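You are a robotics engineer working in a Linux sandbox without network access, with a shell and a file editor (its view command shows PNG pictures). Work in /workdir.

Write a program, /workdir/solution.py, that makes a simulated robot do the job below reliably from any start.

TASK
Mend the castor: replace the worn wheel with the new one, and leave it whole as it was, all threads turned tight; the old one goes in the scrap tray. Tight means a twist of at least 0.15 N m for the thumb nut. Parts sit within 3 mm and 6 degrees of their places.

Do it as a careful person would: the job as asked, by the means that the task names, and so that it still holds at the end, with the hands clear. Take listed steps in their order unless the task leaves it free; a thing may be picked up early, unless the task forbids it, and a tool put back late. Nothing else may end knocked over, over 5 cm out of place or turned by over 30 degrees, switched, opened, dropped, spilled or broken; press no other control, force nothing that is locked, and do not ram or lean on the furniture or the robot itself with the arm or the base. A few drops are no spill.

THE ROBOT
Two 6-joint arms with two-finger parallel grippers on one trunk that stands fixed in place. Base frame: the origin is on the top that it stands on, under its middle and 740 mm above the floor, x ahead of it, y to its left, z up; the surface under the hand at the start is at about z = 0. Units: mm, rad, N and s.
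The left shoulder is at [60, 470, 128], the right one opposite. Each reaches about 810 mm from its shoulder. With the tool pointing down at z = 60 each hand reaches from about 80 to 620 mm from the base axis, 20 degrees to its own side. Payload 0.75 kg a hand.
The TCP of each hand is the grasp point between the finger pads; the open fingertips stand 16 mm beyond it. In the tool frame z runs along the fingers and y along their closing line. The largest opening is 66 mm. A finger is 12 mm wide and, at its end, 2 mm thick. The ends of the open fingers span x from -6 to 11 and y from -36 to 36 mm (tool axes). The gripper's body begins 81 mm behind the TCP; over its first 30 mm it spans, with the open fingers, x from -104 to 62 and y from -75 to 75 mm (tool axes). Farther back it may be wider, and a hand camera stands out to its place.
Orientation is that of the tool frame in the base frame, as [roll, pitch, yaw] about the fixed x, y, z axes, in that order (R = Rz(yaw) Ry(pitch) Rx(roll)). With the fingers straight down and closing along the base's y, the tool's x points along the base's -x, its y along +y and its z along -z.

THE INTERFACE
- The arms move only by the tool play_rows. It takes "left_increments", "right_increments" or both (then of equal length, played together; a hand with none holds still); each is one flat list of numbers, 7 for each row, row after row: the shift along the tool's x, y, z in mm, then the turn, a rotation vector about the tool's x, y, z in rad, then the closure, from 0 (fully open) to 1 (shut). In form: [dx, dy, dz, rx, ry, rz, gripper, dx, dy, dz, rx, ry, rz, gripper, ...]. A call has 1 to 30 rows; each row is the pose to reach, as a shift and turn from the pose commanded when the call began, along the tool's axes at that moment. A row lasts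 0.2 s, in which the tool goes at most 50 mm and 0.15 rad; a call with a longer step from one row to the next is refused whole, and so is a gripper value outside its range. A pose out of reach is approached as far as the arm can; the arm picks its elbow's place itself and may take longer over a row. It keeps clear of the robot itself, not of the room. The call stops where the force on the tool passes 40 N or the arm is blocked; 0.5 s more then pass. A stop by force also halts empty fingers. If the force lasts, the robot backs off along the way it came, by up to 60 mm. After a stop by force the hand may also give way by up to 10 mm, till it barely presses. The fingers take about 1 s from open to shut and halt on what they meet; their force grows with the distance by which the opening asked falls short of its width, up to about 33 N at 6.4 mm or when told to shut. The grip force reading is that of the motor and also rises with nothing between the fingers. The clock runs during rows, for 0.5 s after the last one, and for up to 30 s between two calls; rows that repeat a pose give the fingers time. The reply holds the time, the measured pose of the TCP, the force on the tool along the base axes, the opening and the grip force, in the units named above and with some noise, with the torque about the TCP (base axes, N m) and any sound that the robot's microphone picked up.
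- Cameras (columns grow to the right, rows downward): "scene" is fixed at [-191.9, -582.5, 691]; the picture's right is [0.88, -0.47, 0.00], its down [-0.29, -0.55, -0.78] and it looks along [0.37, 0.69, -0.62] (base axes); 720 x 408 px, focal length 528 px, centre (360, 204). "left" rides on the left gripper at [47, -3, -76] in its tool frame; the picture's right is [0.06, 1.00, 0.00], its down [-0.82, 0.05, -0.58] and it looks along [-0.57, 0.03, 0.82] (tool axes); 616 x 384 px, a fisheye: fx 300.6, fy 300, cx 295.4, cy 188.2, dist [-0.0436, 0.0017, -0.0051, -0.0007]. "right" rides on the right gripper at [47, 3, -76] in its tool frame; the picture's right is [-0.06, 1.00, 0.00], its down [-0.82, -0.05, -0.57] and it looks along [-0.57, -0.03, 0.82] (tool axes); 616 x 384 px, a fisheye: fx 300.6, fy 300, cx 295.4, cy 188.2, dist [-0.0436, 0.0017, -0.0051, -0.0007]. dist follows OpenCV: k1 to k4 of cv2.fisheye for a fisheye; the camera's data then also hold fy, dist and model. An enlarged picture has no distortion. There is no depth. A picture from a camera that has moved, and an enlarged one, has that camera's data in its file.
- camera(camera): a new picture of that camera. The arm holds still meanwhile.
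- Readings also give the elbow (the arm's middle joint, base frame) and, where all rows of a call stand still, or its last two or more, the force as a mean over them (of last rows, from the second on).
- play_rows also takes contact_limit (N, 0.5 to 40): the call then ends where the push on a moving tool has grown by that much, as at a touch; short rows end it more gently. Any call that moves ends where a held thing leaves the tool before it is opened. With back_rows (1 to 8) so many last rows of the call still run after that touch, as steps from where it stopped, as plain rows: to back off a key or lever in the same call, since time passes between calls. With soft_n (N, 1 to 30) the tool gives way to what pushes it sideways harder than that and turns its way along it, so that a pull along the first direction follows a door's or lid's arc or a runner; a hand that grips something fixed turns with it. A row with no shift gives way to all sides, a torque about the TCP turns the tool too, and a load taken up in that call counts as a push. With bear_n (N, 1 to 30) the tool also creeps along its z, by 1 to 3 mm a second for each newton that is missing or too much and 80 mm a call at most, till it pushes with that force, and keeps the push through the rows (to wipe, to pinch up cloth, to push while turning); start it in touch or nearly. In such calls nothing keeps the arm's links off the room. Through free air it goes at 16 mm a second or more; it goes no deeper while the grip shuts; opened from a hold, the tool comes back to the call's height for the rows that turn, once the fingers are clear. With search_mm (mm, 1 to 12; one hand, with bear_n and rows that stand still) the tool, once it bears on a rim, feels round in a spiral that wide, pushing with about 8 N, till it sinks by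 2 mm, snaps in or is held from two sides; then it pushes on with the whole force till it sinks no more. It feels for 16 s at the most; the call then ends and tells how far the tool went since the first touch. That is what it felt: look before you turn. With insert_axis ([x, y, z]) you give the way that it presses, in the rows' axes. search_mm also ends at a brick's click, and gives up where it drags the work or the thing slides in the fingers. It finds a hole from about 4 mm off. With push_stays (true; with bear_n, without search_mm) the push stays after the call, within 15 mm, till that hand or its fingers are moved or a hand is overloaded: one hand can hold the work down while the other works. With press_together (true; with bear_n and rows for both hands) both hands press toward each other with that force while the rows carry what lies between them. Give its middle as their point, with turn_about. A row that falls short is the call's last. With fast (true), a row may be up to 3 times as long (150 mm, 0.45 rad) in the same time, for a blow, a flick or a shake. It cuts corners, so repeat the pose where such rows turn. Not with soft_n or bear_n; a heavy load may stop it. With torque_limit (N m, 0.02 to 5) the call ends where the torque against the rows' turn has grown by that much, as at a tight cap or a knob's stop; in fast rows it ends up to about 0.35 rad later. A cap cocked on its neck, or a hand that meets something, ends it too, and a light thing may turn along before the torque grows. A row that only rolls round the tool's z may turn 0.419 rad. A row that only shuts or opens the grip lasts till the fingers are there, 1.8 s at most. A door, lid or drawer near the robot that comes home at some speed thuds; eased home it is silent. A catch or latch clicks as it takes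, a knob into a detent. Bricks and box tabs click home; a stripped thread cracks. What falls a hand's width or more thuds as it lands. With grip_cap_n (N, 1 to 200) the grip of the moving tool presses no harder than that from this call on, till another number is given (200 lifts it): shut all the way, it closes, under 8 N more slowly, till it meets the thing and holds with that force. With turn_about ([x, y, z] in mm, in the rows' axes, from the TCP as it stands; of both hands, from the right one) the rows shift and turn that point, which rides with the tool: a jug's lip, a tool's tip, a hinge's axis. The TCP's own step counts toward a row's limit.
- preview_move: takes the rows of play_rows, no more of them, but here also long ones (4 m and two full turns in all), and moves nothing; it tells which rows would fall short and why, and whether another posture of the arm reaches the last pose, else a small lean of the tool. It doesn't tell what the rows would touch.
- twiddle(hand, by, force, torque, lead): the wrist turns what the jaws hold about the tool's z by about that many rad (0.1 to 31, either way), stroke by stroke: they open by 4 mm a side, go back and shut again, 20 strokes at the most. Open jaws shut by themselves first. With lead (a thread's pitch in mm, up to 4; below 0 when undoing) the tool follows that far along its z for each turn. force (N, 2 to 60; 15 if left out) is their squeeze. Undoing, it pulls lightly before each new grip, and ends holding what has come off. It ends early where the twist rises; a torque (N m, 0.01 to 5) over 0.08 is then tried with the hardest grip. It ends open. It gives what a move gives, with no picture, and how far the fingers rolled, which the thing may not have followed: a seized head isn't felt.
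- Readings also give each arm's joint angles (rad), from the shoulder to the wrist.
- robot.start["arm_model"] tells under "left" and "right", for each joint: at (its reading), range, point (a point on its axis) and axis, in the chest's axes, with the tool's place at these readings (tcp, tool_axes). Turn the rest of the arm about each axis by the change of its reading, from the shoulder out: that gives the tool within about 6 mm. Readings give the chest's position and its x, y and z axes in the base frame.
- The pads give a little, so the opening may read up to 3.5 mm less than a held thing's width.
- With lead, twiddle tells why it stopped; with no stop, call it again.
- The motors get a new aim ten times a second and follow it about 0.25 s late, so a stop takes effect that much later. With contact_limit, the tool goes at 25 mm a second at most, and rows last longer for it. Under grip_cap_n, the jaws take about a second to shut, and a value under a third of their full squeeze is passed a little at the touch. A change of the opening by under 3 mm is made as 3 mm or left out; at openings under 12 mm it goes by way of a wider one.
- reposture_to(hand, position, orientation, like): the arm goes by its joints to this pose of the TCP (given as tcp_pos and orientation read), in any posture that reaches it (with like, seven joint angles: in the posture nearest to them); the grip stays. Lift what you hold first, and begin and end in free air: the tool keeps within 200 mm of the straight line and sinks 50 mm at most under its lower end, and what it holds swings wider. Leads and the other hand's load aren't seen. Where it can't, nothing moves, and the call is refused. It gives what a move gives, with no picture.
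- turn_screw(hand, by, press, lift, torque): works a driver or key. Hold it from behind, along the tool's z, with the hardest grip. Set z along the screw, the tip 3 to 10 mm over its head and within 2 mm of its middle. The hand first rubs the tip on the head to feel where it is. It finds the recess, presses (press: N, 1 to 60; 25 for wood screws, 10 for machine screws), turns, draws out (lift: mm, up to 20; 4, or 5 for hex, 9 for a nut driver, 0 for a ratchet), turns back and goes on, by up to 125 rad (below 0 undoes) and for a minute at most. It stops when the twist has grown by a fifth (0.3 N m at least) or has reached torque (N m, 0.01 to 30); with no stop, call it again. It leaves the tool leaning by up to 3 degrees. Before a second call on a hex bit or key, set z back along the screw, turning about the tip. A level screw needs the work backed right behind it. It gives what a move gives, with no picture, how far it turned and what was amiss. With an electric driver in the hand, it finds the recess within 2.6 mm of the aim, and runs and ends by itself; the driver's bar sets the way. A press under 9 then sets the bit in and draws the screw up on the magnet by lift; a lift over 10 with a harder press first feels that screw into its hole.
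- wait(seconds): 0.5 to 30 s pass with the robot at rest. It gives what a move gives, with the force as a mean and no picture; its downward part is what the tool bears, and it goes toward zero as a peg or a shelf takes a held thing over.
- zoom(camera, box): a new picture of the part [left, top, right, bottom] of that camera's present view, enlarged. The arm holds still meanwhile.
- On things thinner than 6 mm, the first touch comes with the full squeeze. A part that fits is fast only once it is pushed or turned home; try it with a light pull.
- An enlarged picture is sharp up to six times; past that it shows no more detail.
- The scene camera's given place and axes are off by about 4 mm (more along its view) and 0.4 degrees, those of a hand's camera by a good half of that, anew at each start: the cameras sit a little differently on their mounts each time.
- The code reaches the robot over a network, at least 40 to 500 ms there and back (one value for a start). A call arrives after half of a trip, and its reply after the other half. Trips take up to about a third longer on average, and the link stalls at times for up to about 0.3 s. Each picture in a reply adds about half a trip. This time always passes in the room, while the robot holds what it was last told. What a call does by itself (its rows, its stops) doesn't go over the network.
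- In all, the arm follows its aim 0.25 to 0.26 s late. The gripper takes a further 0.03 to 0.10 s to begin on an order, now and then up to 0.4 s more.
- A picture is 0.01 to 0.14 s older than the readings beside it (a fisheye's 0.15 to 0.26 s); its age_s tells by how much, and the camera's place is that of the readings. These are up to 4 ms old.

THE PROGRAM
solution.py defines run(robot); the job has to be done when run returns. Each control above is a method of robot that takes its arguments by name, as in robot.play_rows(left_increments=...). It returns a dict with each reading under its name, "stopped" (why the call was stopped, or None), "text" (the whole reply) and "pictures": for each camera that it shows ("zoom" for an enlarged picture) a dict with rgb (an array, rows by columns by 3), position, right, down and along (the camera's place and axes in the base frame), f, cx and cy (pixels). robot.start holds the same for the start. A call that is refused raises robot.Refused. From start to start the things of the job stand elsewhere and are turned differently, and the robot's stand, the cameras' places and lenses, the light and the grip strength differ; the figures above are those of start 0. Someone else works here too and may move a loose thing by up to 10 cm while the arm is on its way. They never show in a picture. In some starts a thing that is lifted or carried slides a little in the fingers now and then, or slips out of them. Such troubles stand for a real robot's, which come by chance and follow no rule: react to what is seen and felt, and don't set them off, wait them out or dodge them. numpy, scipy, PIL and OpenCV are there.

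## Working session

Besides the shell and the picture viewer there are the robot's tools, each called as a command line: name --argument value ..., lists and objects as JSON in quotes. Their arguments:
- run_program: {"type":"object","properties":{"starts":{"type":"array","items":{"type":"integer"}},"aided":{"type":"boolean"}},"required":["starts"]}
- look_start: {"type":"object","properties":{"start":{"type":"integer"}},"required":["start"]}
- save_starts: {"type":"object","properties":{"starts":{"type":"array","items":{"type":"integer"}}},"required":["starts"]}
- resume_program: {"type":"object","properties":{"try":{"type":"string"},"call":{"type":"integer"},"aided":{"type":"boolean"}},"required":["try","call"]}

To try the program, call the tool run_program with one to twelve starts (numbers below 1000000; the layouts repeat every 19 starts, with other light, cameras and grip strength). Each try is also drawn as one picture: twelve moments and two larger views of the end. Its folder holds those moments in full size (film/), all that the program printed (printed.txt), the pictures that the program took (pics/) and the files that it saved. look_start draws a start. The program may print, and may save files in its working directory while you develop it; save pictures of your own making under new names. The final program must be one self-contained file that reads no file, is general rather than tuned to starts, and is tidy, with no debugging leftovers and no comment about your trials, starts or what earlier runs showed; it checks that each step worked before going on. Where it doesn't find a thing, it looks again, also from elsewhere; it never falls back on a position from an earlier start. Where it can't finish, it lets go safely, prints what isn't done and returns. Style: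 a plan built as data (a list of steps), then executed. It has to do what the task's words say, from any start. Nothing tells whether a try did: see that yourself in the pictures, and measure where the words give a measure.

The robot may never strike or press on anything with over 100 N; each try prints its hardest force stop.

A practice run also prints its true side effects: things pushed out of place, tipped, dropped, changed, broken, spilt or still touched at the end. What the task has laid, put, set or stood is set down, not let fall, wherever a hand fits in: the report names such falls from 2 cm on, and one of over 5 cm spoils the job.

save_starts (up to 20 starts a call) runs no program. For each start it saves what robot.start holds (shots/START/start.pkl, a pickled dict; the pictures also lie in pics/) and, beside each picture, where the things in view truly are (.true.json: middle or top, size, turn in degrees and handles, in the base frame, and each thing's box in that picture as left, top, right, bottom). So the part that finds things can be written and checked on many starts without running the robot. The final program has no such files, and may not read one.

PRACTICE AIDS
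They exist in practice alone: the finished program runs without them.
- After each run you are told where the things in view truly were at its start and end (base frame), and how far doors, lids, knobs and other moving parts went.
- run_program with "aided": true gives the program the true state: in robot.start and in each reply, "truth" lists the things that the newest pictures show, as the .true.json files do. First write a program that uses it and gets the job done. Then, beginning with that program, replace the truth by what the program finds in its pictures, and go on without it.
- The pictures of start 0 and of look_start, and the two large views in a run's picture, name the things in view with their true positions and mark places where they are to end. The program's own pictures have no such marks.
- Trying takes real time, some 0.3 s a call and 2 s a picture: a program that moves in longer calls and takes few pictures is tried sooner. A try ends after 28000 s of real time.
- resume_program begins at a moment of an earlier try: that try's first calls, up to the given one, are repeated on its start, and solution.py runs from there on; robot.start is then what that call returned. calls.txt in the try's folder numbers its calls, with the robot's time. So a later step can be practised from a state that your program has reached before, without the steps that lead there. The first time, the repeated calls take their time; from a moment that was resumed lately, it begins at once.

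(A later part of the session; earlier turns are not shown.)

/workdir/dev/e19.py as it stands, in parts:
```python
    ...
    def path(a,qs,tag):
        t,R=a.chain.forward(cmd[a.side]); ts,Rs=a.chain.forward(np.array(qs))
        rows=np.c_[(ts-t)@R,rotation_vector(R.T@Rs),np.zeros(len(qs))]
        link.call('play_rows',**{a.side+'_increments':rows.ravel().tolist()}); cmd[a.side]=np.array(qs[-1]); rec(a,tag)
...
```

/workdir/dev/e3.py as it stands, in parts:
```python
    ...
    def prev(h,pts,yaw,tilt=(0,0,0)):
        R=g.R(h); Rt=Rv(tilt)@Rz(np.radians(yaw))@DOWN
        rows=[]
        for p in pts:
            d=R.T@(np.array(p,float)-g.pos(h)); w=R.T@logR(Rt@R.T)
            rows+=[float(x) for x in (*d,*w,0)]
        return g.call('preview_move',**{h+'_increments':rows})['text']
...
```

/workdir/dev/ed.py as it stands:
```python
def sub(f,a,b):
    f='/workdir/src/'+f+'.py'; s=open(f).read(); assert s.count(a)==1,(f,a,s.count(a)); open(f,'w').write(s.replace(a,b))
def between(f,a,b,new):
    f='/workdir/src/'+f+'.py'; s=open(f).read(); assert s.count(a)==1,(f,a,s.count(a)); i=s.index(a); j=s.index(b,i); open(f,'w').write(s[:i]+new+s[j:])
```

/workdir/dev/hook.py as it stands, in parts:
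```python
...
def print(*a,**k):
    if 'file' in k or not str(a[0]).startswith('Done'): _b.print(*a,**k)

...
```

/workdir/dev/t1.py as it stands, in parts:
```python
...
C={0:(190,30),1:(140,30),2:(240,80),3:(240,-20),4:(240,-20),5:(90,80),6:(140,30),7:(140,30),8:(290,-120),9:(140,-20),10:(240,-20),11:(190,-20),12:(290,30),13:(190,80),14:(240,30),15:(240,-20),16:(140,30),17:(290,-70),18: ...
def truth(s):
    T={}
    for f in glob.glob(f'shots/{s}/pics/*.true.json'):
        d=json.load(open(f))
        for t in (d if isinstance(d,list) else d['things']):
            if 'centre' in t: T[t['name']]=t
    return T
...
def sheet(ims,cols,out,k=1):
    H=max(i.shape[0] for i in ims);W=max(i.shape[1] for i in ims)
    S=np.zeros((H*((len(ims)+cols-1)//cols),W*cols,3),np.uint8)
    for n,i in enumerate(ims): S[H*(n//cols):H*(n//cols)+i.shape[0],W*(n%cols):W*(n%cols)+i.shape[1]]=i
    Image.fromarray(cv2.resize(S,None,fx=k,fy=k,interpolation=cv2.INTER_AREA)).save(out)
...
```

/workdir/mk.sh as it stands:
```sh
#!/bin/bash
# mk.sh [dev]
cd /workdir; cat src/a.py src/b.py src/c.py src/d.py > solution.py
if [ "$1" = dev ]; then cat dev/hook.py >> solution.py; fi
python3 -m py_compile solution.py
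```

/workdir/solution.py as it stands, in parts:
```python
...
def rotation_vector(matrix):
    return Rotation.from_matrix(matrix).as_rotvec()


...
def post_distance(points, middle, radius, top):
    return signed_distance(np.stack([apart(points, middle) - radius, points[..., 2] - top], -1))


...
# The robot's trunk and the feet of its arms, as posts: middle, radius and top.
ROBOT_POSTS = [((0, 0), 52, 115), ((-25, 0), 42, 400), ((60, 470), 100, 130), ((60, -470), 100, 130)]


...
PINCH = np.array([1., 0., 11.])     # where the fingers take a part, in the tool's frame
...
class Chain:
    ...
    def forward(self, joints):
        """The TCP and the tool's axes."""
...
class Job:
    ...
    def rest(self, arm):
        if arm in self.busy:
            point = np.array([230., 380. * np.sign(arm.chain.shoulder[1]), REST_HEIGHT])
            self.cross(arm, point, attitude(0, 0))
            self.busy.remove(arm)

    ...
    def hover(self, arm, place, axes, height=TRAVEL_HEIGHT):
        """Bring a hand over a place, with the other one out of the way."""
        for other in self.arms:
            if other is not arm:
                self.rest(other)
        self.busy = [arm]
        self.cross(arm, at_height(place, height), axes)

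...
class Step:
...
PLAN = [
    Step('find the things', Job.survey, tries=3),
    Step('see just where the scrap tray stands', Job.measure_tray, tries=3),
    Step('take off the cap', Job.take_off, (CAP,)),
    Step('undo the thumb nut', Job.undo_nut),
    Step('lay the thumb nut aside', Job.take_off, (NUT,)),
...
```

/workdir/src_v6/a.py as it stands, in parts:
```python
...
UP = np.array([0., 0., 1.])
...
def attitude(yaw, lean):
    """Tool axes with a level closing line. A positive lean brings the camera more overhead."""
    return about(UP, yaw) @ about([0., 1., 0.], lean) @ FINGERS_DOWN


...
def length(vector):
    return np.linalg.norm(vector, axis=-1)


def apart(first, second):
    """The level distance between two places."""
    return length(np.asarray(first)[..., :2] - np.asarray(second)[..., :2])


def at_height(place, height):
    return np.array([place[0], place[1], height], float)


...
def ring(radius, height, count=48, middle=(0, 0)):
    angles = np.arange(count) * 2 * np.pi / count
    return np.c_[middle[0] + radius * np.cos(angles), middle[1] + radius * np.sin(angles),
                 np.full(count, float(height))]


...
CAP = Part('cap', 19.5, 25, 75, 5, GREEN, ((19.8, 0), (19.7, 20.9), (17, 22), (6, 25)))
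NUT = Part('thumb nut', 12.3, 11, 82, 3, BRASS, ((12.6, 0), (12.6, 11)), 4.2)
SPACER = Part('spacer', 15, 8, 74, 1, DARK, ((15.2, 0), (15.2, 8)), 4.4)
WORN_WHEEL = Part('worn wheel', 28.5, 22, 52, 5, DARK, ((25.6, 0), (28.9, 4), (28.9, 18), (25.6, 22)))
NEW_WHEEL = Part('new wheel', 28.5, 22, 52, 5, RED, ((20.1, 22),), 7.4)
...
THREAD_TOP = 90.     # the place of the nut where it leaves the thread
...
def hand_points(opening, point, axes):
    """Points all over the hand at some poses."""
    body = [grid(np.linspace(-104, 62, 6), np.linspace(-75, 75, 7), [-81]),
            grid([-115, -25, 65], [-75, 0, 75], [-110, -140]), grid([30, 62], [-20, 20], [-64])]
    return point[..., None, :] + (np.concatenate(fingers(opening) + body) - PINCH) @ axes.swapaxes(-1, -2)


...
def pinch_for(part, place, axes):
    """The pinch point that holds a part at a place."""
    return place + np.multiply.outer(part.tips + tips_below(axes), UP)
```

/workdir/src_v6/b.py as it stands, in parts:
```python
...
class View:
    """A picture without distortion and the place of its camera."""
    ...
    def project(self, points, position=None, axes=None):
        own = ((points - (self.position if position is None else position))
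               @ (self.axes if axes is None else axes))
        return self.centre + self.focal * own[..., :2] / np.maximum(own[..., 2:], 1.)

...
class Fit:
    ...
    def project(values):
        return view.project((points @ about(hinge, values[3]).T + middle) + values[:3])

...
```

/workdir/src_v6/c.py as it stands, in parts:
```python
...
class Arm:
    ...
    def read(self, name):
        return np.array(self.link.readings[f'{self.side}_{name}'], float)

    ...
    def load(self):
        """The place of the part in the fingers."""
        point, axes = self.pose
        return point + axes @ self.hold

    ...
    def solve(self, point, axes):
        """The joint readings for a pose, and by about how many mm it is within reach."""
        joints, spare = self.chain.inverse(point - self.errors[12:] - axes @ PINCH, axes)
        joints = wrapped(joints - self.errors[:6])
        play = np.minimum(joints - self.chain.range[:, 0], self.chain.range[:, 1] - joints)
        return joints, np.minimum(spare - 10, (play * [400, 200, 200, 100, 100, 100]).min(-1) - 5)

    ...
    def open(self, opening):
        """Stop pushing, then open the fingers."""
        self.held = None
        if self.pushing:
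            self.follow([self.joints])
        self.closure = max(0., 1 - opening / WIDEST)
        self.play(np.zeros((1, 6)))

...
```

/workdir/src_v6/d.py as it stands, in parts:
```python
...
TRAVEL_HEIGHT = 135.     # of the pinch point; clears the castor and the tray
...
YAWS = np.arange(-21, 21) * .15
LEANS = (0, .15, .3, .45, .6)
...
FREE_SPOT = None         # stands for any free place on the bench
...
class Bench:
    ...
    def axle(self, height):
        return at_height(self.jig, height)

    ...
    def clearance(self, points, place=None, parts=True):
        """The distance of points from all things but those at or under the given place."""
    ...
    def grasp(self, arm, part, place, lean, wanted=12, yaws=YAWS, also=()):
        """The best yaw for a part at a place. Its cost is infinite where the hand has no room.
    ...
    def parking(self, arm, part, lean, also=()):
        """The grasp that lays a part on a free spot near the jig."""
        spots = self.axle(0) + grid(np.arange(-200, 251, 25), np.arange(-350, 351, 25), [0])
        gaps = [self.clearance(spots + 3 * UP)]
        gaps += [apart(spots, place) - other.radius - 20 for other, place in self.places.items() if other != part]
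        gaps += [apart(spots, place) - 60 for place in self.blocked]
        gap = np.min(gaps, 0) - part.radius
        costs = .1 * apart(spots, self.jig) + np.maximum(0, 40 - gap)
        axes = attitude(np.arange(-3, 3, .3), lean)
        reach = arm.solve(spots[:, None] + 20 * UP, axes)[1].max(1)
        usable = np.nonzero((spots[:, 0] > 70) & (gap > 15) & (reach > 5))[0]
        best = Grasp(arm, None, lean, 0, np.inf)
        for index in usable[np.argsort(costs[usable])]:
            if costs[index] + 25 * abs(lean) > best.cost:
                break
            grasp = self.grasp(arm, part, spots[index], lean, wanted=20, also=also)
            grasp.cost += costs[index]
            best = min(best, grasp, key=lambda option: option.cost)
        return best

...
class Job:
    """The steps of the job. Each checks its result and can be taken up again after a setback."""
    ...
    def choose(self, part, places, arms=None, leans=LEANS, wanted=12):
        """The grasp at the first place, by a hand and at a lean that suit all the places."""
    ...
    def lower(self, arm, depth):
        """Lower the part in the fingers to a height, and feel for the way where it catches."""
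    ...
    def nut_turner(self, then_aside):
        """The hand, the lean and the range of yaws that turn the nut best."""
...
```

```bash
cd /workdir && python3 - <<'E'
import pickle,numpy as np,collections,re
o=pickle.load(open('runs/035_start3/prev.pkl','rb'))
print(len(o))
c=collections.Counter(re.sub(r'[-\d.]+','N',x[-1])[:260] for x in o)
for k,v in c.most_common(6): print(v,k)
q=np.array([x[4] for x in o]); P=np.array([x[1] for x in o])
ok=np.array(['short' not in x[-1] or 'no row' in x[-1].lower() for x in o])
for a in np.arange(1.1,1.6,.05):
    m=(q[:,0]>=a)&(q[:,0]<a+.05); print('%.2f'%a,m.sum(),collections.Counter(re.sub(r'[-\d.]+','N',o[i][-1])[:60] for i in np.nonzero(m)[0]).most_common(3))
E
```

```text
1000
410 every row is in reach
219 right hand would fall short: row N (row N: the arm would meet the robot's body; short by N mm and N rad; no clear posture reaches the last pose from here; it does with the tool turned by [N, N, N] rad about the base axes)
213 left hand would fall short: row N (row N: the arm would meet the robot's body; short by N mm and N rad; no clear posture reaches the last pose from here; it does with the tool turned by [N, N, N] rad about the base axes)
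47 left hand would fall short: row N (row N: joint N at its end (N is at the shoulder); short by N mm and N rad; another posture of the arm reaches the last pose)
30 left hand would fall short: row N (row N: joint N at its end (N is at the shoulder); short by N mm and N rad; no clear posture reaches the last pose from here; it does with the tool turned by [N, N, N] rad about the base axes)
27 right hand would fall short: row N (row N: joint N at its end (N is at the shoulder); short by N mm and N rad; another posture of the arm reaches the last pose)
1.10 56 [('every row is in reach', 43), ('right hand would fall short: row N (row N: joint N at its en', 9), ('left hand would fall short: row N (row N: joint N at its end', 4)]
1.15 87 [('every row is in reach', 73), ('left hand would fall short: row N (row N: joint N at its end', 10), ('right hand would fall short: row N (row N: joint N at its en', 4)]
1.20 108 [('every row is in reach', 91), ('left hand would fall short: row N (row N: joint N at its end', 13), ('right hand would fall short: row N (row N: joint N at its en', 4)]
1.25 124 [('every row is in reach', 106), ('left hand would fall short: row N (row N: joint N at its end', 14), ('right hand would fall short: row N (row N: joint N at its en', 3)]
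1.30 127 [('every row is in reach', 97), ('left hand would fall short: row N (row N: joint N at its end', 9), ('right hand would fall short: row N (row N: the arm would mee', 8)]
1.35 137 [('right hand would fall short: row N (row N: the arm would mee', 66), ('left hand would fall short: row N (row N: the arm would meet', 50), ('right hand would fall short: row N (row N: joint N at its en', 12)]
1.40 119 [('right hand would fall short: row N (row N: the arm would mee', 55), ('left hand would fall short: row N (row N: the arm would meet', 52), ('left hand would fall short: row N (row N: joint N at its end', 10)]
1.45 110 [('left hand would fall short: row N (row N: the arm would meet', 54), ('right hand would fall short: row N (row N: the arm would mee', 46), ('left hand would fall short: row N (row N: joint N at its end', 6)]
1.50 76 [('left hand would fall short: row N (row N: the arm would meet', 42), ('right hand would fall short: row N (row N: the arm would mee', 33), ('right hand would fall short: row N (row N: joint N at its en', 1)]
1.55 56 [('left hand would fall short: row N (row N: the arm would meet', 27), ('right hand would fall short: row N (row N: the arm would mee', 27), ('left hand would fall short: row N (row N: joint N at its end', 2)]
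```

```bash
cd /workdir && cat dev/t9.py | head -60; ls shots | wc -l; cat shots/300/pics/*scene*.true.json | head -c 1500
```

```text
import sys,re,os
__name__='x'; exec(open('dev/t1.py').read())
def one(s):
    l=s%19; T=truth(l); c=np.array([*C[l],0.]); st=pickle.load(open(f'shots/{s}/start.pkl','rb')); P=st['pictures']['scene']
    v=View(P); flags=''
    j,sc=best_stand([v],JIG_PATTERN,[*WORK_AREA[0],-np.pi],[*WORK_AREA[1],np.pi]); ff=fit_stand(v,JIG_SOLIDS,j,12); o=ff.values-c
    if sc<1.15: flags+=' LOWJIG'
    if sc>1 and (length(o[:2])>25 or abs(o[2])>.06): flags+=' BADJIG'
    if length(o[:2])>40: o=o*0
    tr,sc2=best_stand([v],TRAY_PATTERN,[*WORK_AREA[0],-np.pi/2],[*WORK_AREA[1],np.pi/2]); g=fit_stand(v,TRAY_SOLIDS,tr,12); e=g.values-c-o+[0,240,0]
    if sc2<.7: flags+=' lowtray'
    if sc2>.66 and length(e[:2])>10: flags+=' BADTRAY'
    L=T.get('leaflet',{'centre':[375,-41],'yaw':-81}); a=np.radians(L['yaw']+90); l0=np.array([L['centre'][0]-96.5*np.cos(a),L['centre'][1]-96.5*np.sin(a),a])
    b=Bench(); b.jig,b.tray,b.leaflet=c+o,c+o+[0,-240,0],l0+o; b.places={part: b.axle(part.seat) for part in (CAP, NUT, SPACER, WORN_WHEEL)}
    seen=b.sight(v,NEW_WHEEL); w=b.places[NEW_WHEEL][:2]-T['new wheel']['centre'][:2]-o[:2] if seen else None
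    if seen and length(w)>15: flags+=' BADWHEEL'
    v.hide(placed(np.r_[grid(*PLATE.T), ring(30, 105)], c+o)); v.hide(placed(grid(*TRAY.T), c+o+[0,-240,0]), margin=3)
    lf,sc3=best_stand([v],LEAFLET_PATTERN,[*(c[:2] + [90, -250]), -.7],[*(c[:2] + [330, 350]), .7]); el=(lf-l0-o)*[1,1,57]
    if sc3<.5: flags+=' lowleaf'
    if sc3>.42 and (length(el[:2])>20 or abs(el[2])>5): flags+=' BADLEAF'
    br=[int(np.percentile(st['pictures'][k]['rgb'].mean(-1),80)) for k in ('scene','left','right')]
    far=length(v.position-c)
    return flags,'%d L%d cam%s f%d far%d br%s jig %.2f %s tray %.2f %s leaf %.2f %s wheel %s%s'%(s,l,v.position.round().astype(int),v.focal,far,br,sc,((ff.values-c)*[1,1,57]).round().astype(int),sc2,e[:2].round().astype(int),sc3,el.round().astype(int),w if w is None else w.round(),flags),far,br
R=[one(s) for s in range(300,400)]
pickle.dump(R,open('dev/t9.pkl','wb'))
for f,l,far,br in R:
    if f or far>1700: print(l)
B=np.array([r[3] for r in R]); print(np.percentile(B,[0,5,50,95,100],axis=0)); print([300+i for i in np.argsort(B[:,1:].min(1))[:4]],[300+i for i in np.argsort(-B[:,1:].max(1))[:4]]); print(sum('None' in r[1] for r in R),'wheel unseen')
139
{"time_s": 0.0, "things": [{"name": "new wheel", "centre": [364.0, 126.0, 11.0], "size": [58.0, 57.0, 22.0], "yaw": 131.0, "tilt": 0, "foot_top_z": [0.0, 22.0], "box": [168, 310, 210, 346]}, {"name": "hub cap", "centre": [240.0, -20.0, 87.0], "size": [40.0, 38.0, 25.0], "yaw": -90.0, "tilt": 0, "foot_top_z": [75.0, 100.0], "box": [301, 262, 329, 291]}, {"name": "worn wheel", "centre": [240.0, -20.0, 63.0], "size": [58.0, 57.0, 22.0], "yaw": -90.0, "tilt": 0, "foot_top_z": [52.0, 74.0], "box": [296, 274, 336, 305]}, {"name": "scrap tray", "top": [240.0, -260.0, 4.0], "size": [144.0, 114.0], "yaw": -90.0},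 {"name": "scrap tray", "centre": [240.0, -260.0, 20.0], "size": [160.0, 130.0, 40.0], "yaw": -90.0, "tilt": 0, "foot_top_z": [0.0, 40.0], "box": [357, 196, 465, 280]}, {"name": "leaflet", "centre": [551.0, -58.0, 133.0], "size": [420.0, 193.0, 265.0], "yaw": -94.0, "tilt": 0, "foot_top_z": [0.0, 265.0], "box": [43, 58, 330, 310]}]}
```

```bash
cd /workdir && cat > dev/t17.py <<'E'
import sys,os
args=sys.argv[1:]
__name__='x'; exec(open('dev/t1.py').read())
st=pickle.load(open('shots/0/start.pkl','rb'))
class R: start=st
rng=np.random.default_rng(1)
for a in args: exec(a)
def setup(l):
    J=Job(R); b=J.bench; T=truth(l); c=np.array([*C[l],0.])
    L=T.get('leaflet',{'centre':[375,-41],'yaw':-81}); a=np.radians(L['yaw']+90)
    b.jig,b.tray,b.leaflet=c,c+[0,-240,0],np.array([L['centre'][0]-96.5*np.cos(a),L['centre'][1]-96.5*np.sin(a),a])
    b.places={p:b.axle(p.seat) for p in (CAP,NUT,SPACER,WORN_WHEEL)}; b.places[NEW_WHEEL]=at_height(T['new wheel']['centre'],0)
    J.working=[arm for arm in J.arms if any(b.grasp(arm,CAP,b.axle(175),lean).cost<np.inf for lean in LEANS)]
    J.busy=[J.working[-1]]
    def park(part,arm,lean):
        J.busy=[arm]; b.unsure.add(part); g=J.choose(part,[FREE_SPOT],[arm],[lean]); b.places[part]=g.place; b.unsure.discard(part)
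    g=J.choose(CAP,[b.places[CAP],FREE_SPOT]); park(CAP,g.arm,g.lean)
    arm,lean,_=J.nut_turner(True); park(NUT,arm,lean)
    g=J.choose(SPACER,[b.places[SPACER],FREE_SPOT]); park(SPACER,g.arm,g.lean)
    b.places[WORN_WHEEL]=at_height(b.tray,4)
    return J
def can(f):
    try: f(); return True
    except Setback: return False
if __name__=='x' and not os.environ.get('LIB'):
  tot=np.zeros(4)
  for l in list(range(19))[int(os.environ.get('K',0))::int(os.environ.get('N',1))]:
    J=setup(l); b=J.bench; s='L%d %s w%d '%(l,C[l],len(J.working))
    for part in (NEW_WHEEL,SPACER,NUT,CAP):
        p0=b.places[part]; seat=b.axle(THREAD_TOP if part is NUT else part.seat); n=np.zeros(4); bad=[]
        for a in np.arange(12)*np.pi/6+.1:
            p=p0+rng.uniform(70,100)*np.array([np.cos(a),np.sin(a),0]); b.unsure.add(part)
            if b.clearance(p+3*UP)<part.radius+5: continue
            b.unsure.discard(part); b.places[part]=p
            if can(lambda:J.choose(part,[p,seat])): k=0
            elif can(lambda:J.choose(part,[p],leans=LEANS)): k=1
            elif can(lambda:J.choose(part,[p],leans=(.75,.9,-.2,-.4,-.6))): k=2; bad.append(('s',*p[:2].round().astype(int).tolist()))
            else: k=3; bad.append(tuple(p[:2].round().astype(int).tolist()))
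            n[k]+=1
        s+=' | %s %s %s %s'%(part.name[:3],p0[:2].round().astype(int),n.astype(int),bad or ''); tot+=n
        b.unsure.discard(part); b.places[part]=seat
    print(s,flush=True)
  print(tot)
E
(K=0 N=2 timeout 560 python3 dev/t17.py > /tmp/k0.txt 2>&1 & K=1 N=2 timeout 560 python3 dev/t17.py > /tmp/k1.txt 2>&1; wait); cat /tmp/k0.txt /tmp/k1.txt | cut -c1-330
```

```text
L0 (190, 30) w2  | new [163 166] [4 0 0 0]  | spa [140 305] [8 0 0 0]  | thu [215 255] [9 0 0 0]  | cap [265 155] [4 0 0 0] 
L2 (240, 80) w2  | new [146 274] [9 0 0 0]  | spa [140 130] [9 0 0 0]  | thu [340 205] [3 0 0 0]  | cap [240 205] [9 0 0 0] 
L4 (240, -20) w2  | new [122  -6] [5 0 0 0]  | spa [240 205] [10  0  0  0]  | thu [165 155] [10  0  0  0]  | cap [240 105] [9 0 0 0] 
L6 (140, 30) w2  | new [124 211] [10  0  0  0]  | spa [265 230] [9 0 0 0]  | thu [215 155] [9 0 0 0]  | cap [265 -95] [6 0 0 0] 
L8 (290, -120) w2  | new [256  67] [12  0  0  0]  | spa [ 165 -270] [8 0 0 0]  | thu [190 -70] [7 0 0 0]  | cap [ 165 -170] [10  0  0  0] 
L10 (240, -20) w2  | new [196 232] [11  0  0  0]  | spa [ 365 -145] [8 0 0 0]  | thu [340 105] [9 0 0 0]  | cap [240 105] [9 0 0 0] 
L12 (290, 30) w2  | new [325 258] [7 0 0 0]  | spa [190 180] [10  0  0  0]  | thu [190  80] [9 0 0 0]  | cap [290 155] [9 0 0 0] 
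L14 (240, 30) w2  | new [278 -69] [3 0 0 0]  | spa [140 205] [12  0  0  0]  | thu [340 155] [8 0 0 0]  | cap [240 155] [8 0 0 0] 
L16 (140, 30) w2  | new [229 224] [9 0 0 0]  | spa [115 255] [11  0  0  0]  | thu [290 130] [6 0 0 0]  | cap [140 155] [9 0 0 0] 
L18 (240, -70) w2  | new [293  73] [7 0 0 0]  | spa [ 365 -295] [5 0 0 0]  | thu [ 165 -170] [8 0 0 0]  | cap [ 365 -195] [4 0 0 0] 
[322.   0.   0.   0.]
L1 (140, 30) w2  | new [191 199] [6 0 0 0]  | spa [290 230] [9 0 0 0]  | thu [ 90 255] [11  0  0  0]  | cap [ 90 155] [7 0 3 0] [('s', 3, 194), ('s', 3, 146), ('s', 51, 68)]
L3 (240, -20) w2  | new [212 132] [7 0 0 0]  | spa [315 105] [5 0 0 0]  | thu [ 165 -120] [8 0 0 0]  | cap [ 365 -145] [7 0 0 0] 
L5 (90, 80) w2  | new [177 293] [6 0 0 0]  | spa [290 280] [11  0  0  0]  | thu [240 205] [8 0 0 0]  | cap [ 90 205] [8 0 1 0] [('s', 0, 196)]
L7 (140, 30) w2  | new [ 31 116] [2 0 1 2] [('s', -19, 186), (-37, 147), (-67, 106)] | spa [190 255] [8 0 0 0]  | thu [ 90 230] [11  0  0  0]  | cap [140 155] [9 0 0 0] 
L9 (140, -20) w2  | new [128 192] [11  0  0  0]  | spa [ 140 -120] [3 0 0 0]  | thu [ 240 -145] [4 0 0 0]  | cap [190 105] [5 0 0 0] 
L11 (190, -20) w2  | new [193 264] [10  0  0  0]  | spa [115 180] [11  0  0  0]  | thu [290 105] [7 0 0 0]  | cap [190 105] [9 0 0 0] 
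L13 (190, 80) w2  | new [230 228] [2 0 0 0]  | spa [240 -20] [4 0 0 0]  | thu [165 305] [9 0 0 0]  | cap [115 205] [10  0  0  0] 
L15 (240, -20) w2  | new [364 126] [7 0 0 0]  | spa [240 205] [10  0  0  0]  | thu [165 155] [10  0  0  0]  | cap [240 105] [8 0 0 0] 
L17 (290, -70) w2  | new [194  10] [8 0 0 0]  | spa [ 165 -220] [8 0 0 0]  | thu [ 390 -195] [7 0 0 0]  | cap [ 165 -120] [10  0  0  0] 
[276.   0.   5.   2.]
```

```bash
cd /workdir && cat > /tmp/x.py <<'E'
import os; os.environ['LIB']='1'
exec(open('dev/t17.py').read())
J=setup(18); b=J.bench; A=J.arms[1]; b.unsure.add(SPACER)
for p in ([33,-302,0],[28,-306,0],[38,-308,0],[25,-297,0],[30,-312,0]):
    p=np.array(p,float); o=[]
    for lean in (.45,.6,.7):
        ax=attitude(YAWS,lean); pin=pinch_for(SPACER,p,ax); ab=np.maximum(pin,[-np.inf,-np.inf,TRAVEL_HEIGHT])
        r=np.array([A.solve(pin,ax)[1],A.solve(ab,ax)[1],b.clearance(hand_points(SPACER.opening,pin,ax),p).min(-1)]); i=r.min(0).argmax()
        o.append('lean %.2f yaw %.2f %s q%s'%(lean,YAWS[i],r[:,i].round(),A.solve(pin,ax)[0][i].round(2)))
    print(p,*o,sep='\n   ')
E
python3 /tmp/x.py
```

```text
[  33. -302.    0.]
   lean 0.45 yaw 0.15 [39. 39. -4.] q[ 1.23 -0.17  2.65  0.49  0.95  0.73]
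   lean 0.60 yaw 0.15 [86. 60. -6.] q[ 1.11 -0.06  2.62  0.57  1.04  0.55]
   lean 0.70 yaw 0.75 [ 12.  12. -13.] q[1.3  0.15 2.4  0.36 1.24 0.31]
[  28. -306.    0.]
   lean 0.45 yaw 0.15 [32. 32. -8.] q[ 1.25 -0.18  2.67  0.5   0.94  0.74]
   lean 0.60 yaw 0.30 [60. 58. -8.] q[ 1.18 -0.04  2.59  0.52  1.07  0.51]
   lean 0.70 yaw 0.15 [ 94.  56. -15.] q[1.06 0.01 2.61 0.61 1.09 0.46]
[  38. -308.    0.]
   lean 0.45 yaw 0.60 [ 2.  2. -8.] q[ 1.32 -0.08  2.55  0.34  1.04  0.49]
   lean 0.60 yaw 0.15 [ 91.  59. -11.] q[ 1.08 -0.07  2.63  0.55  1.04  0.53]
   lean 0.70 yaw 0.90 [-5. -5. -9.] q[1.34 0.16 2.38 0.29 1.27 0.26]
[  25. -297.    0.]
   lean 0.45 yaw 0.15 [20. 20.  1.] q[ 1.28 -0.16  2.64  0.51  0.93  0.76]
   lean 0.60 yaw 0.15 [68. 63.  2.] q[ 1.16 -0.06  2.61  0.59  1.02  0.58]
   lean 0.70 yaw 0.75 [-2. -2. -8.] q[1.33 0.15 2.39 0.38 1.24 0.33]
[  30. -312.    0.]
   lean 0.45 yaw 0.60 [-10. -10. -12.] q[ 1.35 -0.1   2.57  0.35  1.03  0.51]
   lean 0.60 yaw 0.75 [-3. -3. -8.] q[1.33 0.04 2.48 0.35 1.16 0.36]
   lean 0.70 yaw 0.15 [ 91.  55. -15.] q[ 1.04 -0.    2.63  0.6   1.09  0.45]
```

```bash
cd /workdir && cat > /tmp/x.py <<'E'
__name__='x'; exec(open('dev/t1.py').read())
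ims=[]
for s in range(300,400):
    st=pickle.load(open(f'shots/{s}/start.pkl','rb')); v=View(st['pictures']['scene'])
    for y in (470,-470):
        c=v.project(np.array([60,y,60.])); d=length(v.position-[60,y,60]); r=150*v.focal/d
        H,W=v.open.shape
        if r<c[0]<W-r and r<c[1]<H-r: ims.append((-r,s,y,c,r,v))
ims.sort(key=lambda t:t[0]); out=[]
for _,s,y,c,r,v in ims[:6]:
    k=400/(2*r); im=(np.clip(v.image/1.0,0,1)**.5*255).astype(np.uint8)
    M=np.array([[k,0,-k*(c[0]-r)],[0,k,-k*(c[1]-r)]]); im=cv2.warpAffine(im,M,(400,400),flags=cv2.INTER_CUBIC)
    for rad,h,col in ((100,0,(255,255,0)),(100,50,(0,255,255)),(100,130,(255,0,255))):
        P=(v.project(ring(rad,h,48,(60,y)))-(c-r))*k; cv2.polylines(im,[np.int32(P*16)],True,col,1,cv2.LINE_AA,4)
    cv2.putText(im,'%d %d'%(s,y),(4,20),0,.6,(255,0,0),2); out.append(im)
sheet(out,3,'v/foot.png')
E
python3 /tmp/x.py
```

```text
(no output)
```

View /workdir/v/foot.png

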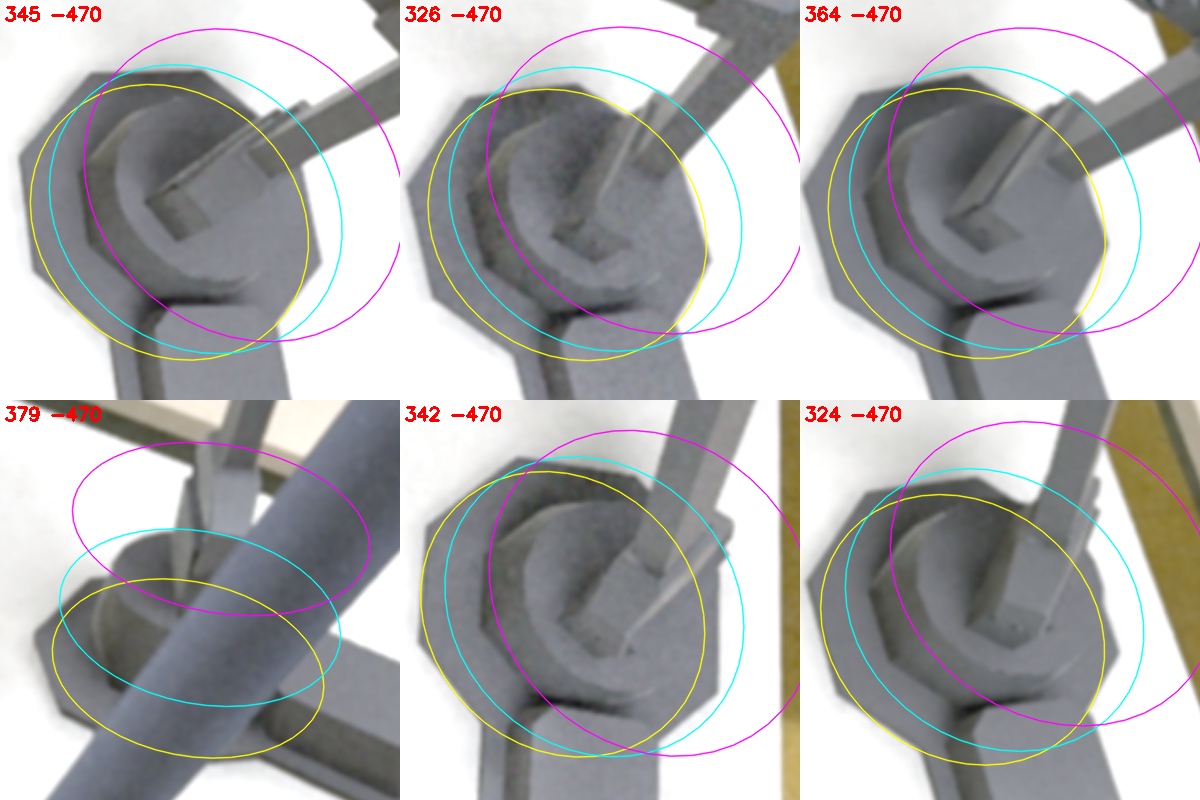

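```bash
cd /workdir && python3 - <<'E'
import sys; sys.path.insert(0,'dev')
from ed import *
sub('a','''ROBOT_POSTS = [((0, 0), 52, 115), ((-25, 0), 42, 400), ((60, 470), 100, 130), ((60, -470), 100, 130)]
''','''ROBOT_POSTS = ([((0, 0), 52, 115), ((-25, 0), 42, 400)]
               + [((60, y), radius, top) for y in (470, -470) for radius, top in ((110, 15), (76, 130))])
''')
E
cat > dev/exp_prev2.py <<'E'

def _probe(job):
    import pickle
    rng=np.random.default_rng(0); out=[]
    for arm in job.arms: job.rest(arm)
    arm=job.arms[1]; s=-1
    job.hover(arm,np.array([220.,200*s,0]),attitude(0,0),150)
    tcp,axes=arm.chain.forward(arm.aim); n=0
    while n<300:
        p=np.array([rng.uniform(-20,260),s*rng.uniform(250,450),rng.choice([10,10,135])]); yaw=rng.uniform(-3,3); lean=rng.choice(LEANS)
        A=attitude(yaw,lean); q,sp=arm.solve(p,A)
        if sp<0: continue
        H=hand_points(46,p,A); d=min(post_distance(H,*P).min() for P in ROBOT_POSTS)
        if not -10<d<35: continue
        t=p-A@PINCH; n+=1
        r=job.link.robot.preview_move(**{arm.side+'_increments':[*((t-tcp)@axes),*rotation_vector(axes.T@A),0.]})
        out.append((arm.side,p,yaw,lean,q,d,r['text']))
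    pickle.dump(out,open('prev.pkl','wb'))
PLAN[:]=[Step('probe',_probe,(),1)]
E
./mk.sh && cat dev/exp_prev2.py >> solution.py
```

```text
(no output)
```

run_program --starts '[5]' --aided true

```text
start 5: the program ran to its end; ended at 107 s after 303 calls; force stops 0; side effects: none; picture: runs/057_start5/film.png
truly, at the start (base frame, mm): new wheel middle [177.0, 293.0, 11.0], turned -165.0 degrees; hub cap middle [90.0, 80.0, 87.0], turned -90.0 degrees; worn wheel middle [90.0, 80.0, 63.0], turned -90.0 degrees; scrap tray top [90.0, -160.0, 4.0], turned -90.0 degrees
truly, at the end (base frame, mm): new wheel middle [177.0, 293.0, 11.0], turned -165.0 degrees; hub cap middle [90.0, 80.0, 87.0], turned -90.0 degrees; worn wheel middle [90.0, 80.0, 63.0], turned -90.0 degrees; scrap tray top [90.0, -160.0, 4.0], turned -90.0 degrees; scrap tray middle [90.0, -160.0, 20.0], turned -90.0 degrees; leaflet middle [375.0, -41.0, 133.0], turned -81.0 degrees
Done: probe
```

```bash
cd /workdir && cp dev/clean_v6.py solution.py && python3 - <<'E'
import pickle,numpy as np,collections,re
o=pickle.load(open('runs/057_start5/prev.pkl','rb'))
d=np.array([x[5] for x in o])
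for a in np.arange(-10,35,5):
    m=(d>=a)&(d<a+5); print(a,m.sum(),collections.Counter(re.sub(r'[-\d.]+','N',o[i][-1])[40:85] for i in np.nonzero(m)[0]).most_common(3))
for x in o:
    if x[5]>0 and 'body' in x[-1]: print(x[1].round(),round(x[2],1),x[3],x[4].round(2),round(x[5]),x[-1][45:130])
E
```

```text
-10 37 [("N: the arm would meet the robot's body; short", 24), ('', 9), ('N: joint N at its end (N is at the shoulder);', 4)]
-5 63 [("N: the arm would meet the robot's body; short", 32), ('', 26), ('N: joint N at its end (N is at the shoulder);', 5)]
0 29 [('', 18), ("N: the arm would meet the robot's body; short", 9), ('N: joint N at its end (N is at the shoulder);', 2)]
5 21 [('', 12), ("N: the arm would meet the robot's body; short", 7), ('N: joint N at its end (N is at the shoulder);', 2)]
10 24 [('', 16), ("N: the arm would meet the robot's body; short", 6), ('N: joint N at its end (N is at the shoulder);', 2)]
15 27 [('', 20), ("N: the arm would meet the robot's body; short", 5), ('N: joint N at its end (N is at the shoulder);', 2)]
20 42 [('', 38), ('N: joint N at its end (N is at the shoulder);', 4)]
25 29 [('', 24), ('N: joint N at its end (N is at the shoulder);', 5)]
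30 28 [('', 26), ('N: joint N at its end (N is at the shoulder);', 2)]
[ 208. -433.   10.] 1.4 0.45 [ 0.66 -0.13  2.59 -0.34  1.05 -0.49] 4 e arm would meet the robot's body; short by 17.0 mm and 0.087 rad; no clear posture r
[ 113. -336.   10.] 0.5 0.3 [ 0.99 -0.2   2.61  0.16  1.01  0.37] 7 e arm would meet the robot's body; short by 8.0 mm and 0.017 rad; no clear posture re
[ 213. -380.   10.] 2.6 0.15 [ 0.7  -0.35  2.71 -0.21  0.75 -1.75] 4 e arm would meet the robot's body; short by 10.0 mm and 0.122 rad; no clear posture r
[  73. -299.   10.] -0.1 0.45 [ 0.99 -0.19  2.66  0.51  0.94  0.77] 20 e arm would meet the robot's body; short by 7.0 mm and 0.017 rad; no clear posture re
[ 125. -329.   10.] -0.2 0.45 [ 0.67 -0.16  2.63  0.41  1.01  0.6 ] 3 e arm would meet the robot's body; short by 16.0 mm and 0.035 rad; no clear posture r
[ 183. -363.   10.] 2.1 0.0 [ 0.72 -0.37  2.71 -0.    0.8  -1.33] 9 e arm would meet the robot's body; short by 21.0 mm and 0.192 rad; no clear posture r
[ 126. -364.   10.] 0.7 0.3 [ 0.9  -0.24  2.65  0.08  1.03  0.17] 1 e arm would meet the robot's body; short by 9.0 mm and 0.035 rad; no clear posture re
[ 172. -368.   10.] -0.3 0.45 [ 0.37 -0.11  2.57  0.3   1.07  0.44] 8 e arm would meet the robot's body; short by 18.0 mm and 0.035 rad; no clear posture r
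[ 229. -439.   10.] 2.0 0.0 [ 0.19 -0.34  2.68 -0.    0.79 -1.82] 15 e arm would meet the robot's body; short by 8.0 mm and 0.07 rad; no clear posture rea
[ 193. -356.   10.] -0.5 0.0 [ 0.71 -0.32  2.67  0.    0.79  1.24] 15 e arm would meet the robot's body; short by 7.0 mm and 0.017 rad; no clear posture re
[ 215. -406.   10.] -1.3 0.6 [-0.26 -0.1   2.65  0.59  1.03  0.58] 16 e arm would meet the robot's body; short by 19.0 mm and 0.105 rad; no clear posture r
[ 164. -345.   10.] -0.3 0.3 [ 0.57 -0.21  2.62  0.28  0.95  0.68] 5 e arm would meet the robot's body; short by 14.0 mm and 0.017 rad; no clear posture r
[ -15. -435.  135.] -0.8 0.45 [-1.94 -1.22  2.67 -0.42  1.88 -1.2 ] 0 e arm would meet the robot's body; short by 84.0 mm and 0.244 rad; no clear posture r
[ 181. -364.   10.] 1.9 0.3 [ 1.02 -0.21  2.62 -0.28  0.95 -0.67] 4 e arm would meet the robot's body; short by 6.0 mm and 0.052 rad; no clear posture re
[ 221. -423.   10.] -1.3 0.3 [-0.07 -0.27  2.67  0.37  0.88  0.96] 17 e arm would meet the robot's body; short by 16.0 mm and 0.087 rad; no clear posture r
[ 223. -419.   10.] -1.0 0.0 [ 0.3  -0.34  2.68  0.    0.8   1.28] 14 e arm would meet the robot's body; short by 25.0 mm and 0.105 rad; no clear posture r
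[ 179. -358.   10.] -0.9 0.0 [ 0.75 -0.37  2.71  0.    0.8   1.64] 12 e arm would meet the robot's body; short by 16.0 mm and 0.07 rad; no clear posture re
[  30. -306.   10.] -0.1 0.45 [ 1.19 -0.26  2.72  0.56  0.9   0.87] 10 e arm would meet the robot's body; short by 16.0 mm and 0.035 rad; no clear posture r
[ 216. -448.   10.] 1.8 0.15 [ 0.35 -0.38  2.73 -0.2   0.82 -1.3 ] 6 e arm would meet the robot's body; short by 50.0 mm and 0.332 rad; no clear posture r
[ 229. -437.   10.] 2.0 0.45 [ 0.74 -0.25  2.71 -0.57  0.89 -0.89] 15 e arm would meet the robot's body; short by 15.0 mm and 0.122 rad; no clear posture r
[ 227. -426.   10.] 1.4 0.0 [ 0.26 -0.33  2.68 -0.    0.79 -1.14] 7 e arm would meet the robot's body; short by 16.0 mm and 0.087 rad; no clear posture r
[ 252. -431.   10.] 2.4 0.45 [ 0.69 -0.3   2.76 -0.7   0.73 -1.2 ] 5 e arm would meet the robot's body; short by 9.0 mm and 0.087 rad; no clear posture re
[  21. -387.  135.] -1.4 0.45 [-2.79 -1.28  2.67 -0.46  1.81 -1.48] 11 e arm would meet the robot's body; short by 33.0 mm and 0.175 rad; another posture of
[ 192. -408.   10.] -0.6 0.45 [ 0.05 -0.13  2.59  0.31  1.06  0.45] 2 e arm would meet the robot's body; short by 32.0 mm and 0.105 rad; no clear posture r
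[ 138. -327.   10.] -0.8 0.6 [ 0.34 -0.18  2.74  0.67  0.98  0.65] 5 e arm would meet the robot's body; short by 22.0 mm and 0.105 rad; no clear posture r
[ 175. -341.   10.] -1.2 0.0 [ 0.84 -0.33  2.68  0.    0.79  2.04] 3 e arm would meet the robot's body; short by 4.0 mm and 0.017 rad; no clear posture re
[ 214. -437.   10.] -1.1 0.6 [-0.36 -0.04  2.58  0.47  1.1   0.47] 11 e arm would meet the robot's body; short by 29.0 mm and 0.14 rad; no clear posture re
```

```bash
cd /workdir && cp src_v6/a.py src/a.py && python3 - <<'E'
import sys; sys.path.insert(0,'dev')
from ed import *
sub('d','''        """The grasp that lays a part on a free spot near the jig."""
''','''        """The grasp that lays a part on a free spot near the jig, and not close up to the robot."""
''')
sub('d','''        costs = .1 * apart(spots, self.jig) + np.maximum(0, 40 - gap)
''','''        cramped = np.maximum(0, np.maximum(140 - spots[:, 0], 290 - apart(spots, arm.chain.shoulder)))
        costs = .1 * apart(spots, self.jig) + np.maximum(0, 40 - gap) + .7 * cramped
''')
s=open('dev/t17.py').read()
s=s.replace("    b.places={p:b.axle","    o=np.r_[rng.normal(0,7,2),0]; b.jig=b.jig+o; b.tray=b.tray+o; b.leaflet=b.leaflet+o+rng.normal(0,1,3)*[8,8,.03]\n    for A in J.arms: A.errors[:6]=rng.normal(0,1,6)*[.01,.01,.015,.035,.03,.04]; A.errors[12:14]=o[:2]+rng.normal(0,3,2)\n    b.places={p:b.axle")
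s=s.replace("for l in list(range(19))[int(os.environ.get('K',0))::int(os.environ.get('N',1))]:","for l in list(range(19))[int(os.environ.get('K',0))::int(os.environ.get('N',1))]*int(os.environ.get('REP',1)):")
s=s.replace("            elif can(lambda:J.choose(part,[p],leans=(.75,.9,-.2,-.4,-.6))): k=2; bad.append(('s',*p[:2].round().astype(int).tolist()))\n","")
s=s.replace("s+=' | %s %s %s %s'%(part.name[:3],p0[:2].round().astype(int),n.astype(int),bad or '')","s+=' | %s %s %s'%(part.name[:3],p0[:2].round().astype(int),bad or '')")
open('dev/t17.py','w').write(s)
E
(REP=3 K=0 N=2 timeout 570 python3 dev/t17.py > /tmp/k0.txt 2>&1 & REP=3 K=1 N=2 timeout 570 python3 dev/t17.py > /tmp/k1.txt 2>&1; wait); cat /tmp/k0.txt /tmp/k1.txt | sort -V | cut -c1-200
```

```text
L0 (190, 30) w2  | new [163 166]  | spa [324 -94]  | thu [249 256]  | cap [274 156] 
L0 (190, 30) w2  | new [163 166]  | spa [ 309 -173]  | thu [259 127]  | cap [259 227] 
L0 (190, 30) w2  | new [163 166]  | spa [ 317 -139]  | thu [267 261]  | cap [267 161] 
L1 (140, 30) w2  | new [191 199]  | spa [142 -64] [(66, -30)] | thu [292 236]  | cap [242 -89] 
L1 (140, 30) w2  | new [191 199]  | spa [145 -65]  | thu [270 260]  | cap [245 -90] 
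L1 (140, 30) w2  | new [191 199]  | spa [244 126]  | thu [144 126]  | cap [294 251] 
L2 (240, 80) w2  | new [146 274]  | spa [142 126]  | thu [342 201]  | cap [242 201] 
L2 (240, 80) w2  | new [146 274]  | spa [144 142]  | thu [344 217]  | cap [244 217] 
L2 (240, 80) w2  | new [146 274]  | spa [303 307]  | thu [153 182]  | cap [253 207] 
L3 (240, -20) w2  | new [212 132]  | spa [309 102]  | thu [ 159 -123]  | cap [ 359 -148] 
L3 (240, -20) w2  | new [212 132]  | spa [328 107]  | thu [ 153 -118]  | cap [ 353 -143] 
L3 (240, -20) w2  | new [212 132]  | spa [333 117]  | thu [ 158 -108]  | cap [ 358 -133] 
L4 (240, -20) w2  | new [122  -6]  | spa [233 205]  | thu [158 155]  | cap [233 105] 
L4 (240, -20) w2  | new [122  -6]  | spa [234 199]  | thu [159 149]  | cap [234  99] 
L4 (240, -20) w2  | new [122  -6]  | spa [239 209]  | thu [164 159]  | cap [239 109] 
L5 (90, 80) w2  | new [177 293]  | spa [308 280]  | thu [158 180]  | cap [233 205] 
L5 (90, 80) w2  | new [177 293]  | spa [317 326]  | thu [167 201]  | cap [267 226] 
L5 (90, 80) w2  | new [177 293]  | spa [324 331]  | thu [174 181]  | cap [274 231] 
L6 (140, 30) w2  | new [124 211]  | spa [246 250]  | thu [146 125]  | cap [221 150] 
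L6 (140, 30) w2  | new [124 211]  | spa [ 262 -175]  | thu [237 175]  | cap [262 -75] 
L6 (140, 30) w2  | new [124 211]  | spa [ 265 -104]  | thu [140 121]  | cap [215 146] 
L7 (140, 30) w2  | new [ 31 116] [(-14, 179), (-39, 147), (-48, 108)] | spa [239 -91]  | thu [214 134]  | cap [139 159] 
L7 (140, 30) w2  | new [ 31 116] [(-18, 184), (-54, 154), (-67, 106)] | spa [244 -83]  | thu [219 217]  | cap [144 167] 
L7 (140, 30) w2  | new [ 31 116] [(-27, 196), (-55, 155), (-59, 107)] | spa [ 265 -104]  | thu [215 196]  | cap [140 146] 
L8 (290, -120) w2  | new [256  67]  | spa [337   0]  | thu [212 -75]  | cap [ 187 -175] 
L8 (290, -120) w2  | new [256  67]  | spa [ 413 -242]  | thu [188 -67]  | cap [ 163 -167] 
L8 (290, -120) w2  | new [256  67]  | spa [ 420 -240]  | thu [195 -65]  | cap [ 170 -165] 
L9 (140, -20) w2  | new [128 192]  | spa [ 159 -126]  | thu [ 234 -151]  | cap [184  99] 
L9 (140, -20) w2  | new [128 192]  | spa [ 162 -125] [(80, -88)] | thu [ 262 -150]  | cap [187 100] 
L9 (140, -20) w2  | new [128 192]  | spa [ 271 -150]  | thu [ 271 -250]  | cap [196 100] 
L10 (240, -20) w2  | new [196 232]  | spa [ 356 -159]  | thu [331  91]  | cap [231  91] 
L10 (240, -20) w2  | new [196 232]  | spa [ 364 -145]  | thu [339 105]  | cap [239 105] 
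L10 (240, -20) w2  | new [196 232]  | spa [ 369 -154]  | thu [344  96]  | cap [244  96] 
L11 (190, -20) w2  | new [193 264]  | spa [295 210]  | thu [295 110]  | cap [195 110] 
L11 (190, -20) w2  | new [193 264]  | spa [ 294 -154]  | thu [294  96]  | cap [194  96] 
L11 (190, -20) w2  | new [193 264]  | spa [ 312 -225]  | thu [ 287 -125]  | cap [187 125] 
L12 (290, 30) w2  | new [325 258]  | spa [162 186]  | thu [187  86]  | cap [262 161] 
L12 (290, 30) w2  | new [325 258]  | spa [174 185]  | thu [174  85]  | cap [274 160] 
L12 (290, 30) w2  | new [325 258]  | spa [198 174]  | thu [198  74]  | cap [298 149] 
L13 (190, 80) w2  | new [230 228]  | spa [138 183]  | thu [238 -17]  | cap [313 -42] 
L13 (190, 80) w2  | new [230 228]  | spa [139 180]  | thu [239 -20]  | cap [314 -45] 
L13 (190, 80) w2  | new [230 228]  | spa [224 -15]  | thu [149 185]  | cap [299 -40] 
L14 (240, 30) w2  | new [278 -69]  | spa [135 178]  | thu [335 153]  | cap [235 153] 
L14 (240, 30) w2  | new [278 -69]  | spa [140 107]  | thu [340 157]  | cap [240 157] 
L14 (240, 30) w2  | new [278 -69]  | spa [144  99]  | thu [344 149]  | cap [244 149] 
L15 (240, -20) w2  | new [364 126]  | spa [231 191]  | thu [156 141]  | cap [231  91] 
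L15 (240, -20) w2  | new [364 126]  | spa [235 203]  | thu [160 153]  | cap [235 103] 
L15 (240, -20) w2  | new [364 126]  | spa [237 211]  | thu [162 161]  | cap [237 111] 
L16 (140, 30) w2  | new [229 224]  | spa [219 126]  | thu [294 126]  | cap [144 151] 
L16 (140, 30) w2  | new [229 224]  | spa [266 -86]  | thu [291 139]  | cap [141 164] 
L16 (140, 30) w2  | new [229 224]  | spa [321 292]  | thu [296 142]  | cap [146 167] 
L17 (290, -70) w2  | new [194  10]  | spa [ 416 -286]  | thu [ 391 -186]  | cap [ 191 -161] 
L17 (290, -70) w2  | new [194  10]  | spa [ 419 -301]  | thu [ 394 -201]  | cap [ 194 -176] 
L17 (290, -70) w2  | new [194  10]  | spa [ 423 -301]  | thu [ 423 -201]  | cap [ 173 -126] 
L18 (240, -70) w2  | new [293  73]  | spa [ 358 -283]  | thu [ 158 -158]  | cap [ 358 -183] 
L18 (240, -70) w2  | new [293  73]  | spa [ 361 -286]  | thu [ 161 -161]  | cap [ 361 -186] 
L18 (240, -70) w2  | new [293  73]  | spa [ 370 -290]  | thu [ 170 -165]  | cap [ 370 -190] 
[741.   0.   0.  11.]
[929.   0.   0.   0.]
```

```bash
cd /workdir && ./mk.sh && rm -rf src_v7 && cp -r src src_v7 && cp solution.py dev/clean_v7.py && ./mk.sh dev
```

```text
(no output)
```

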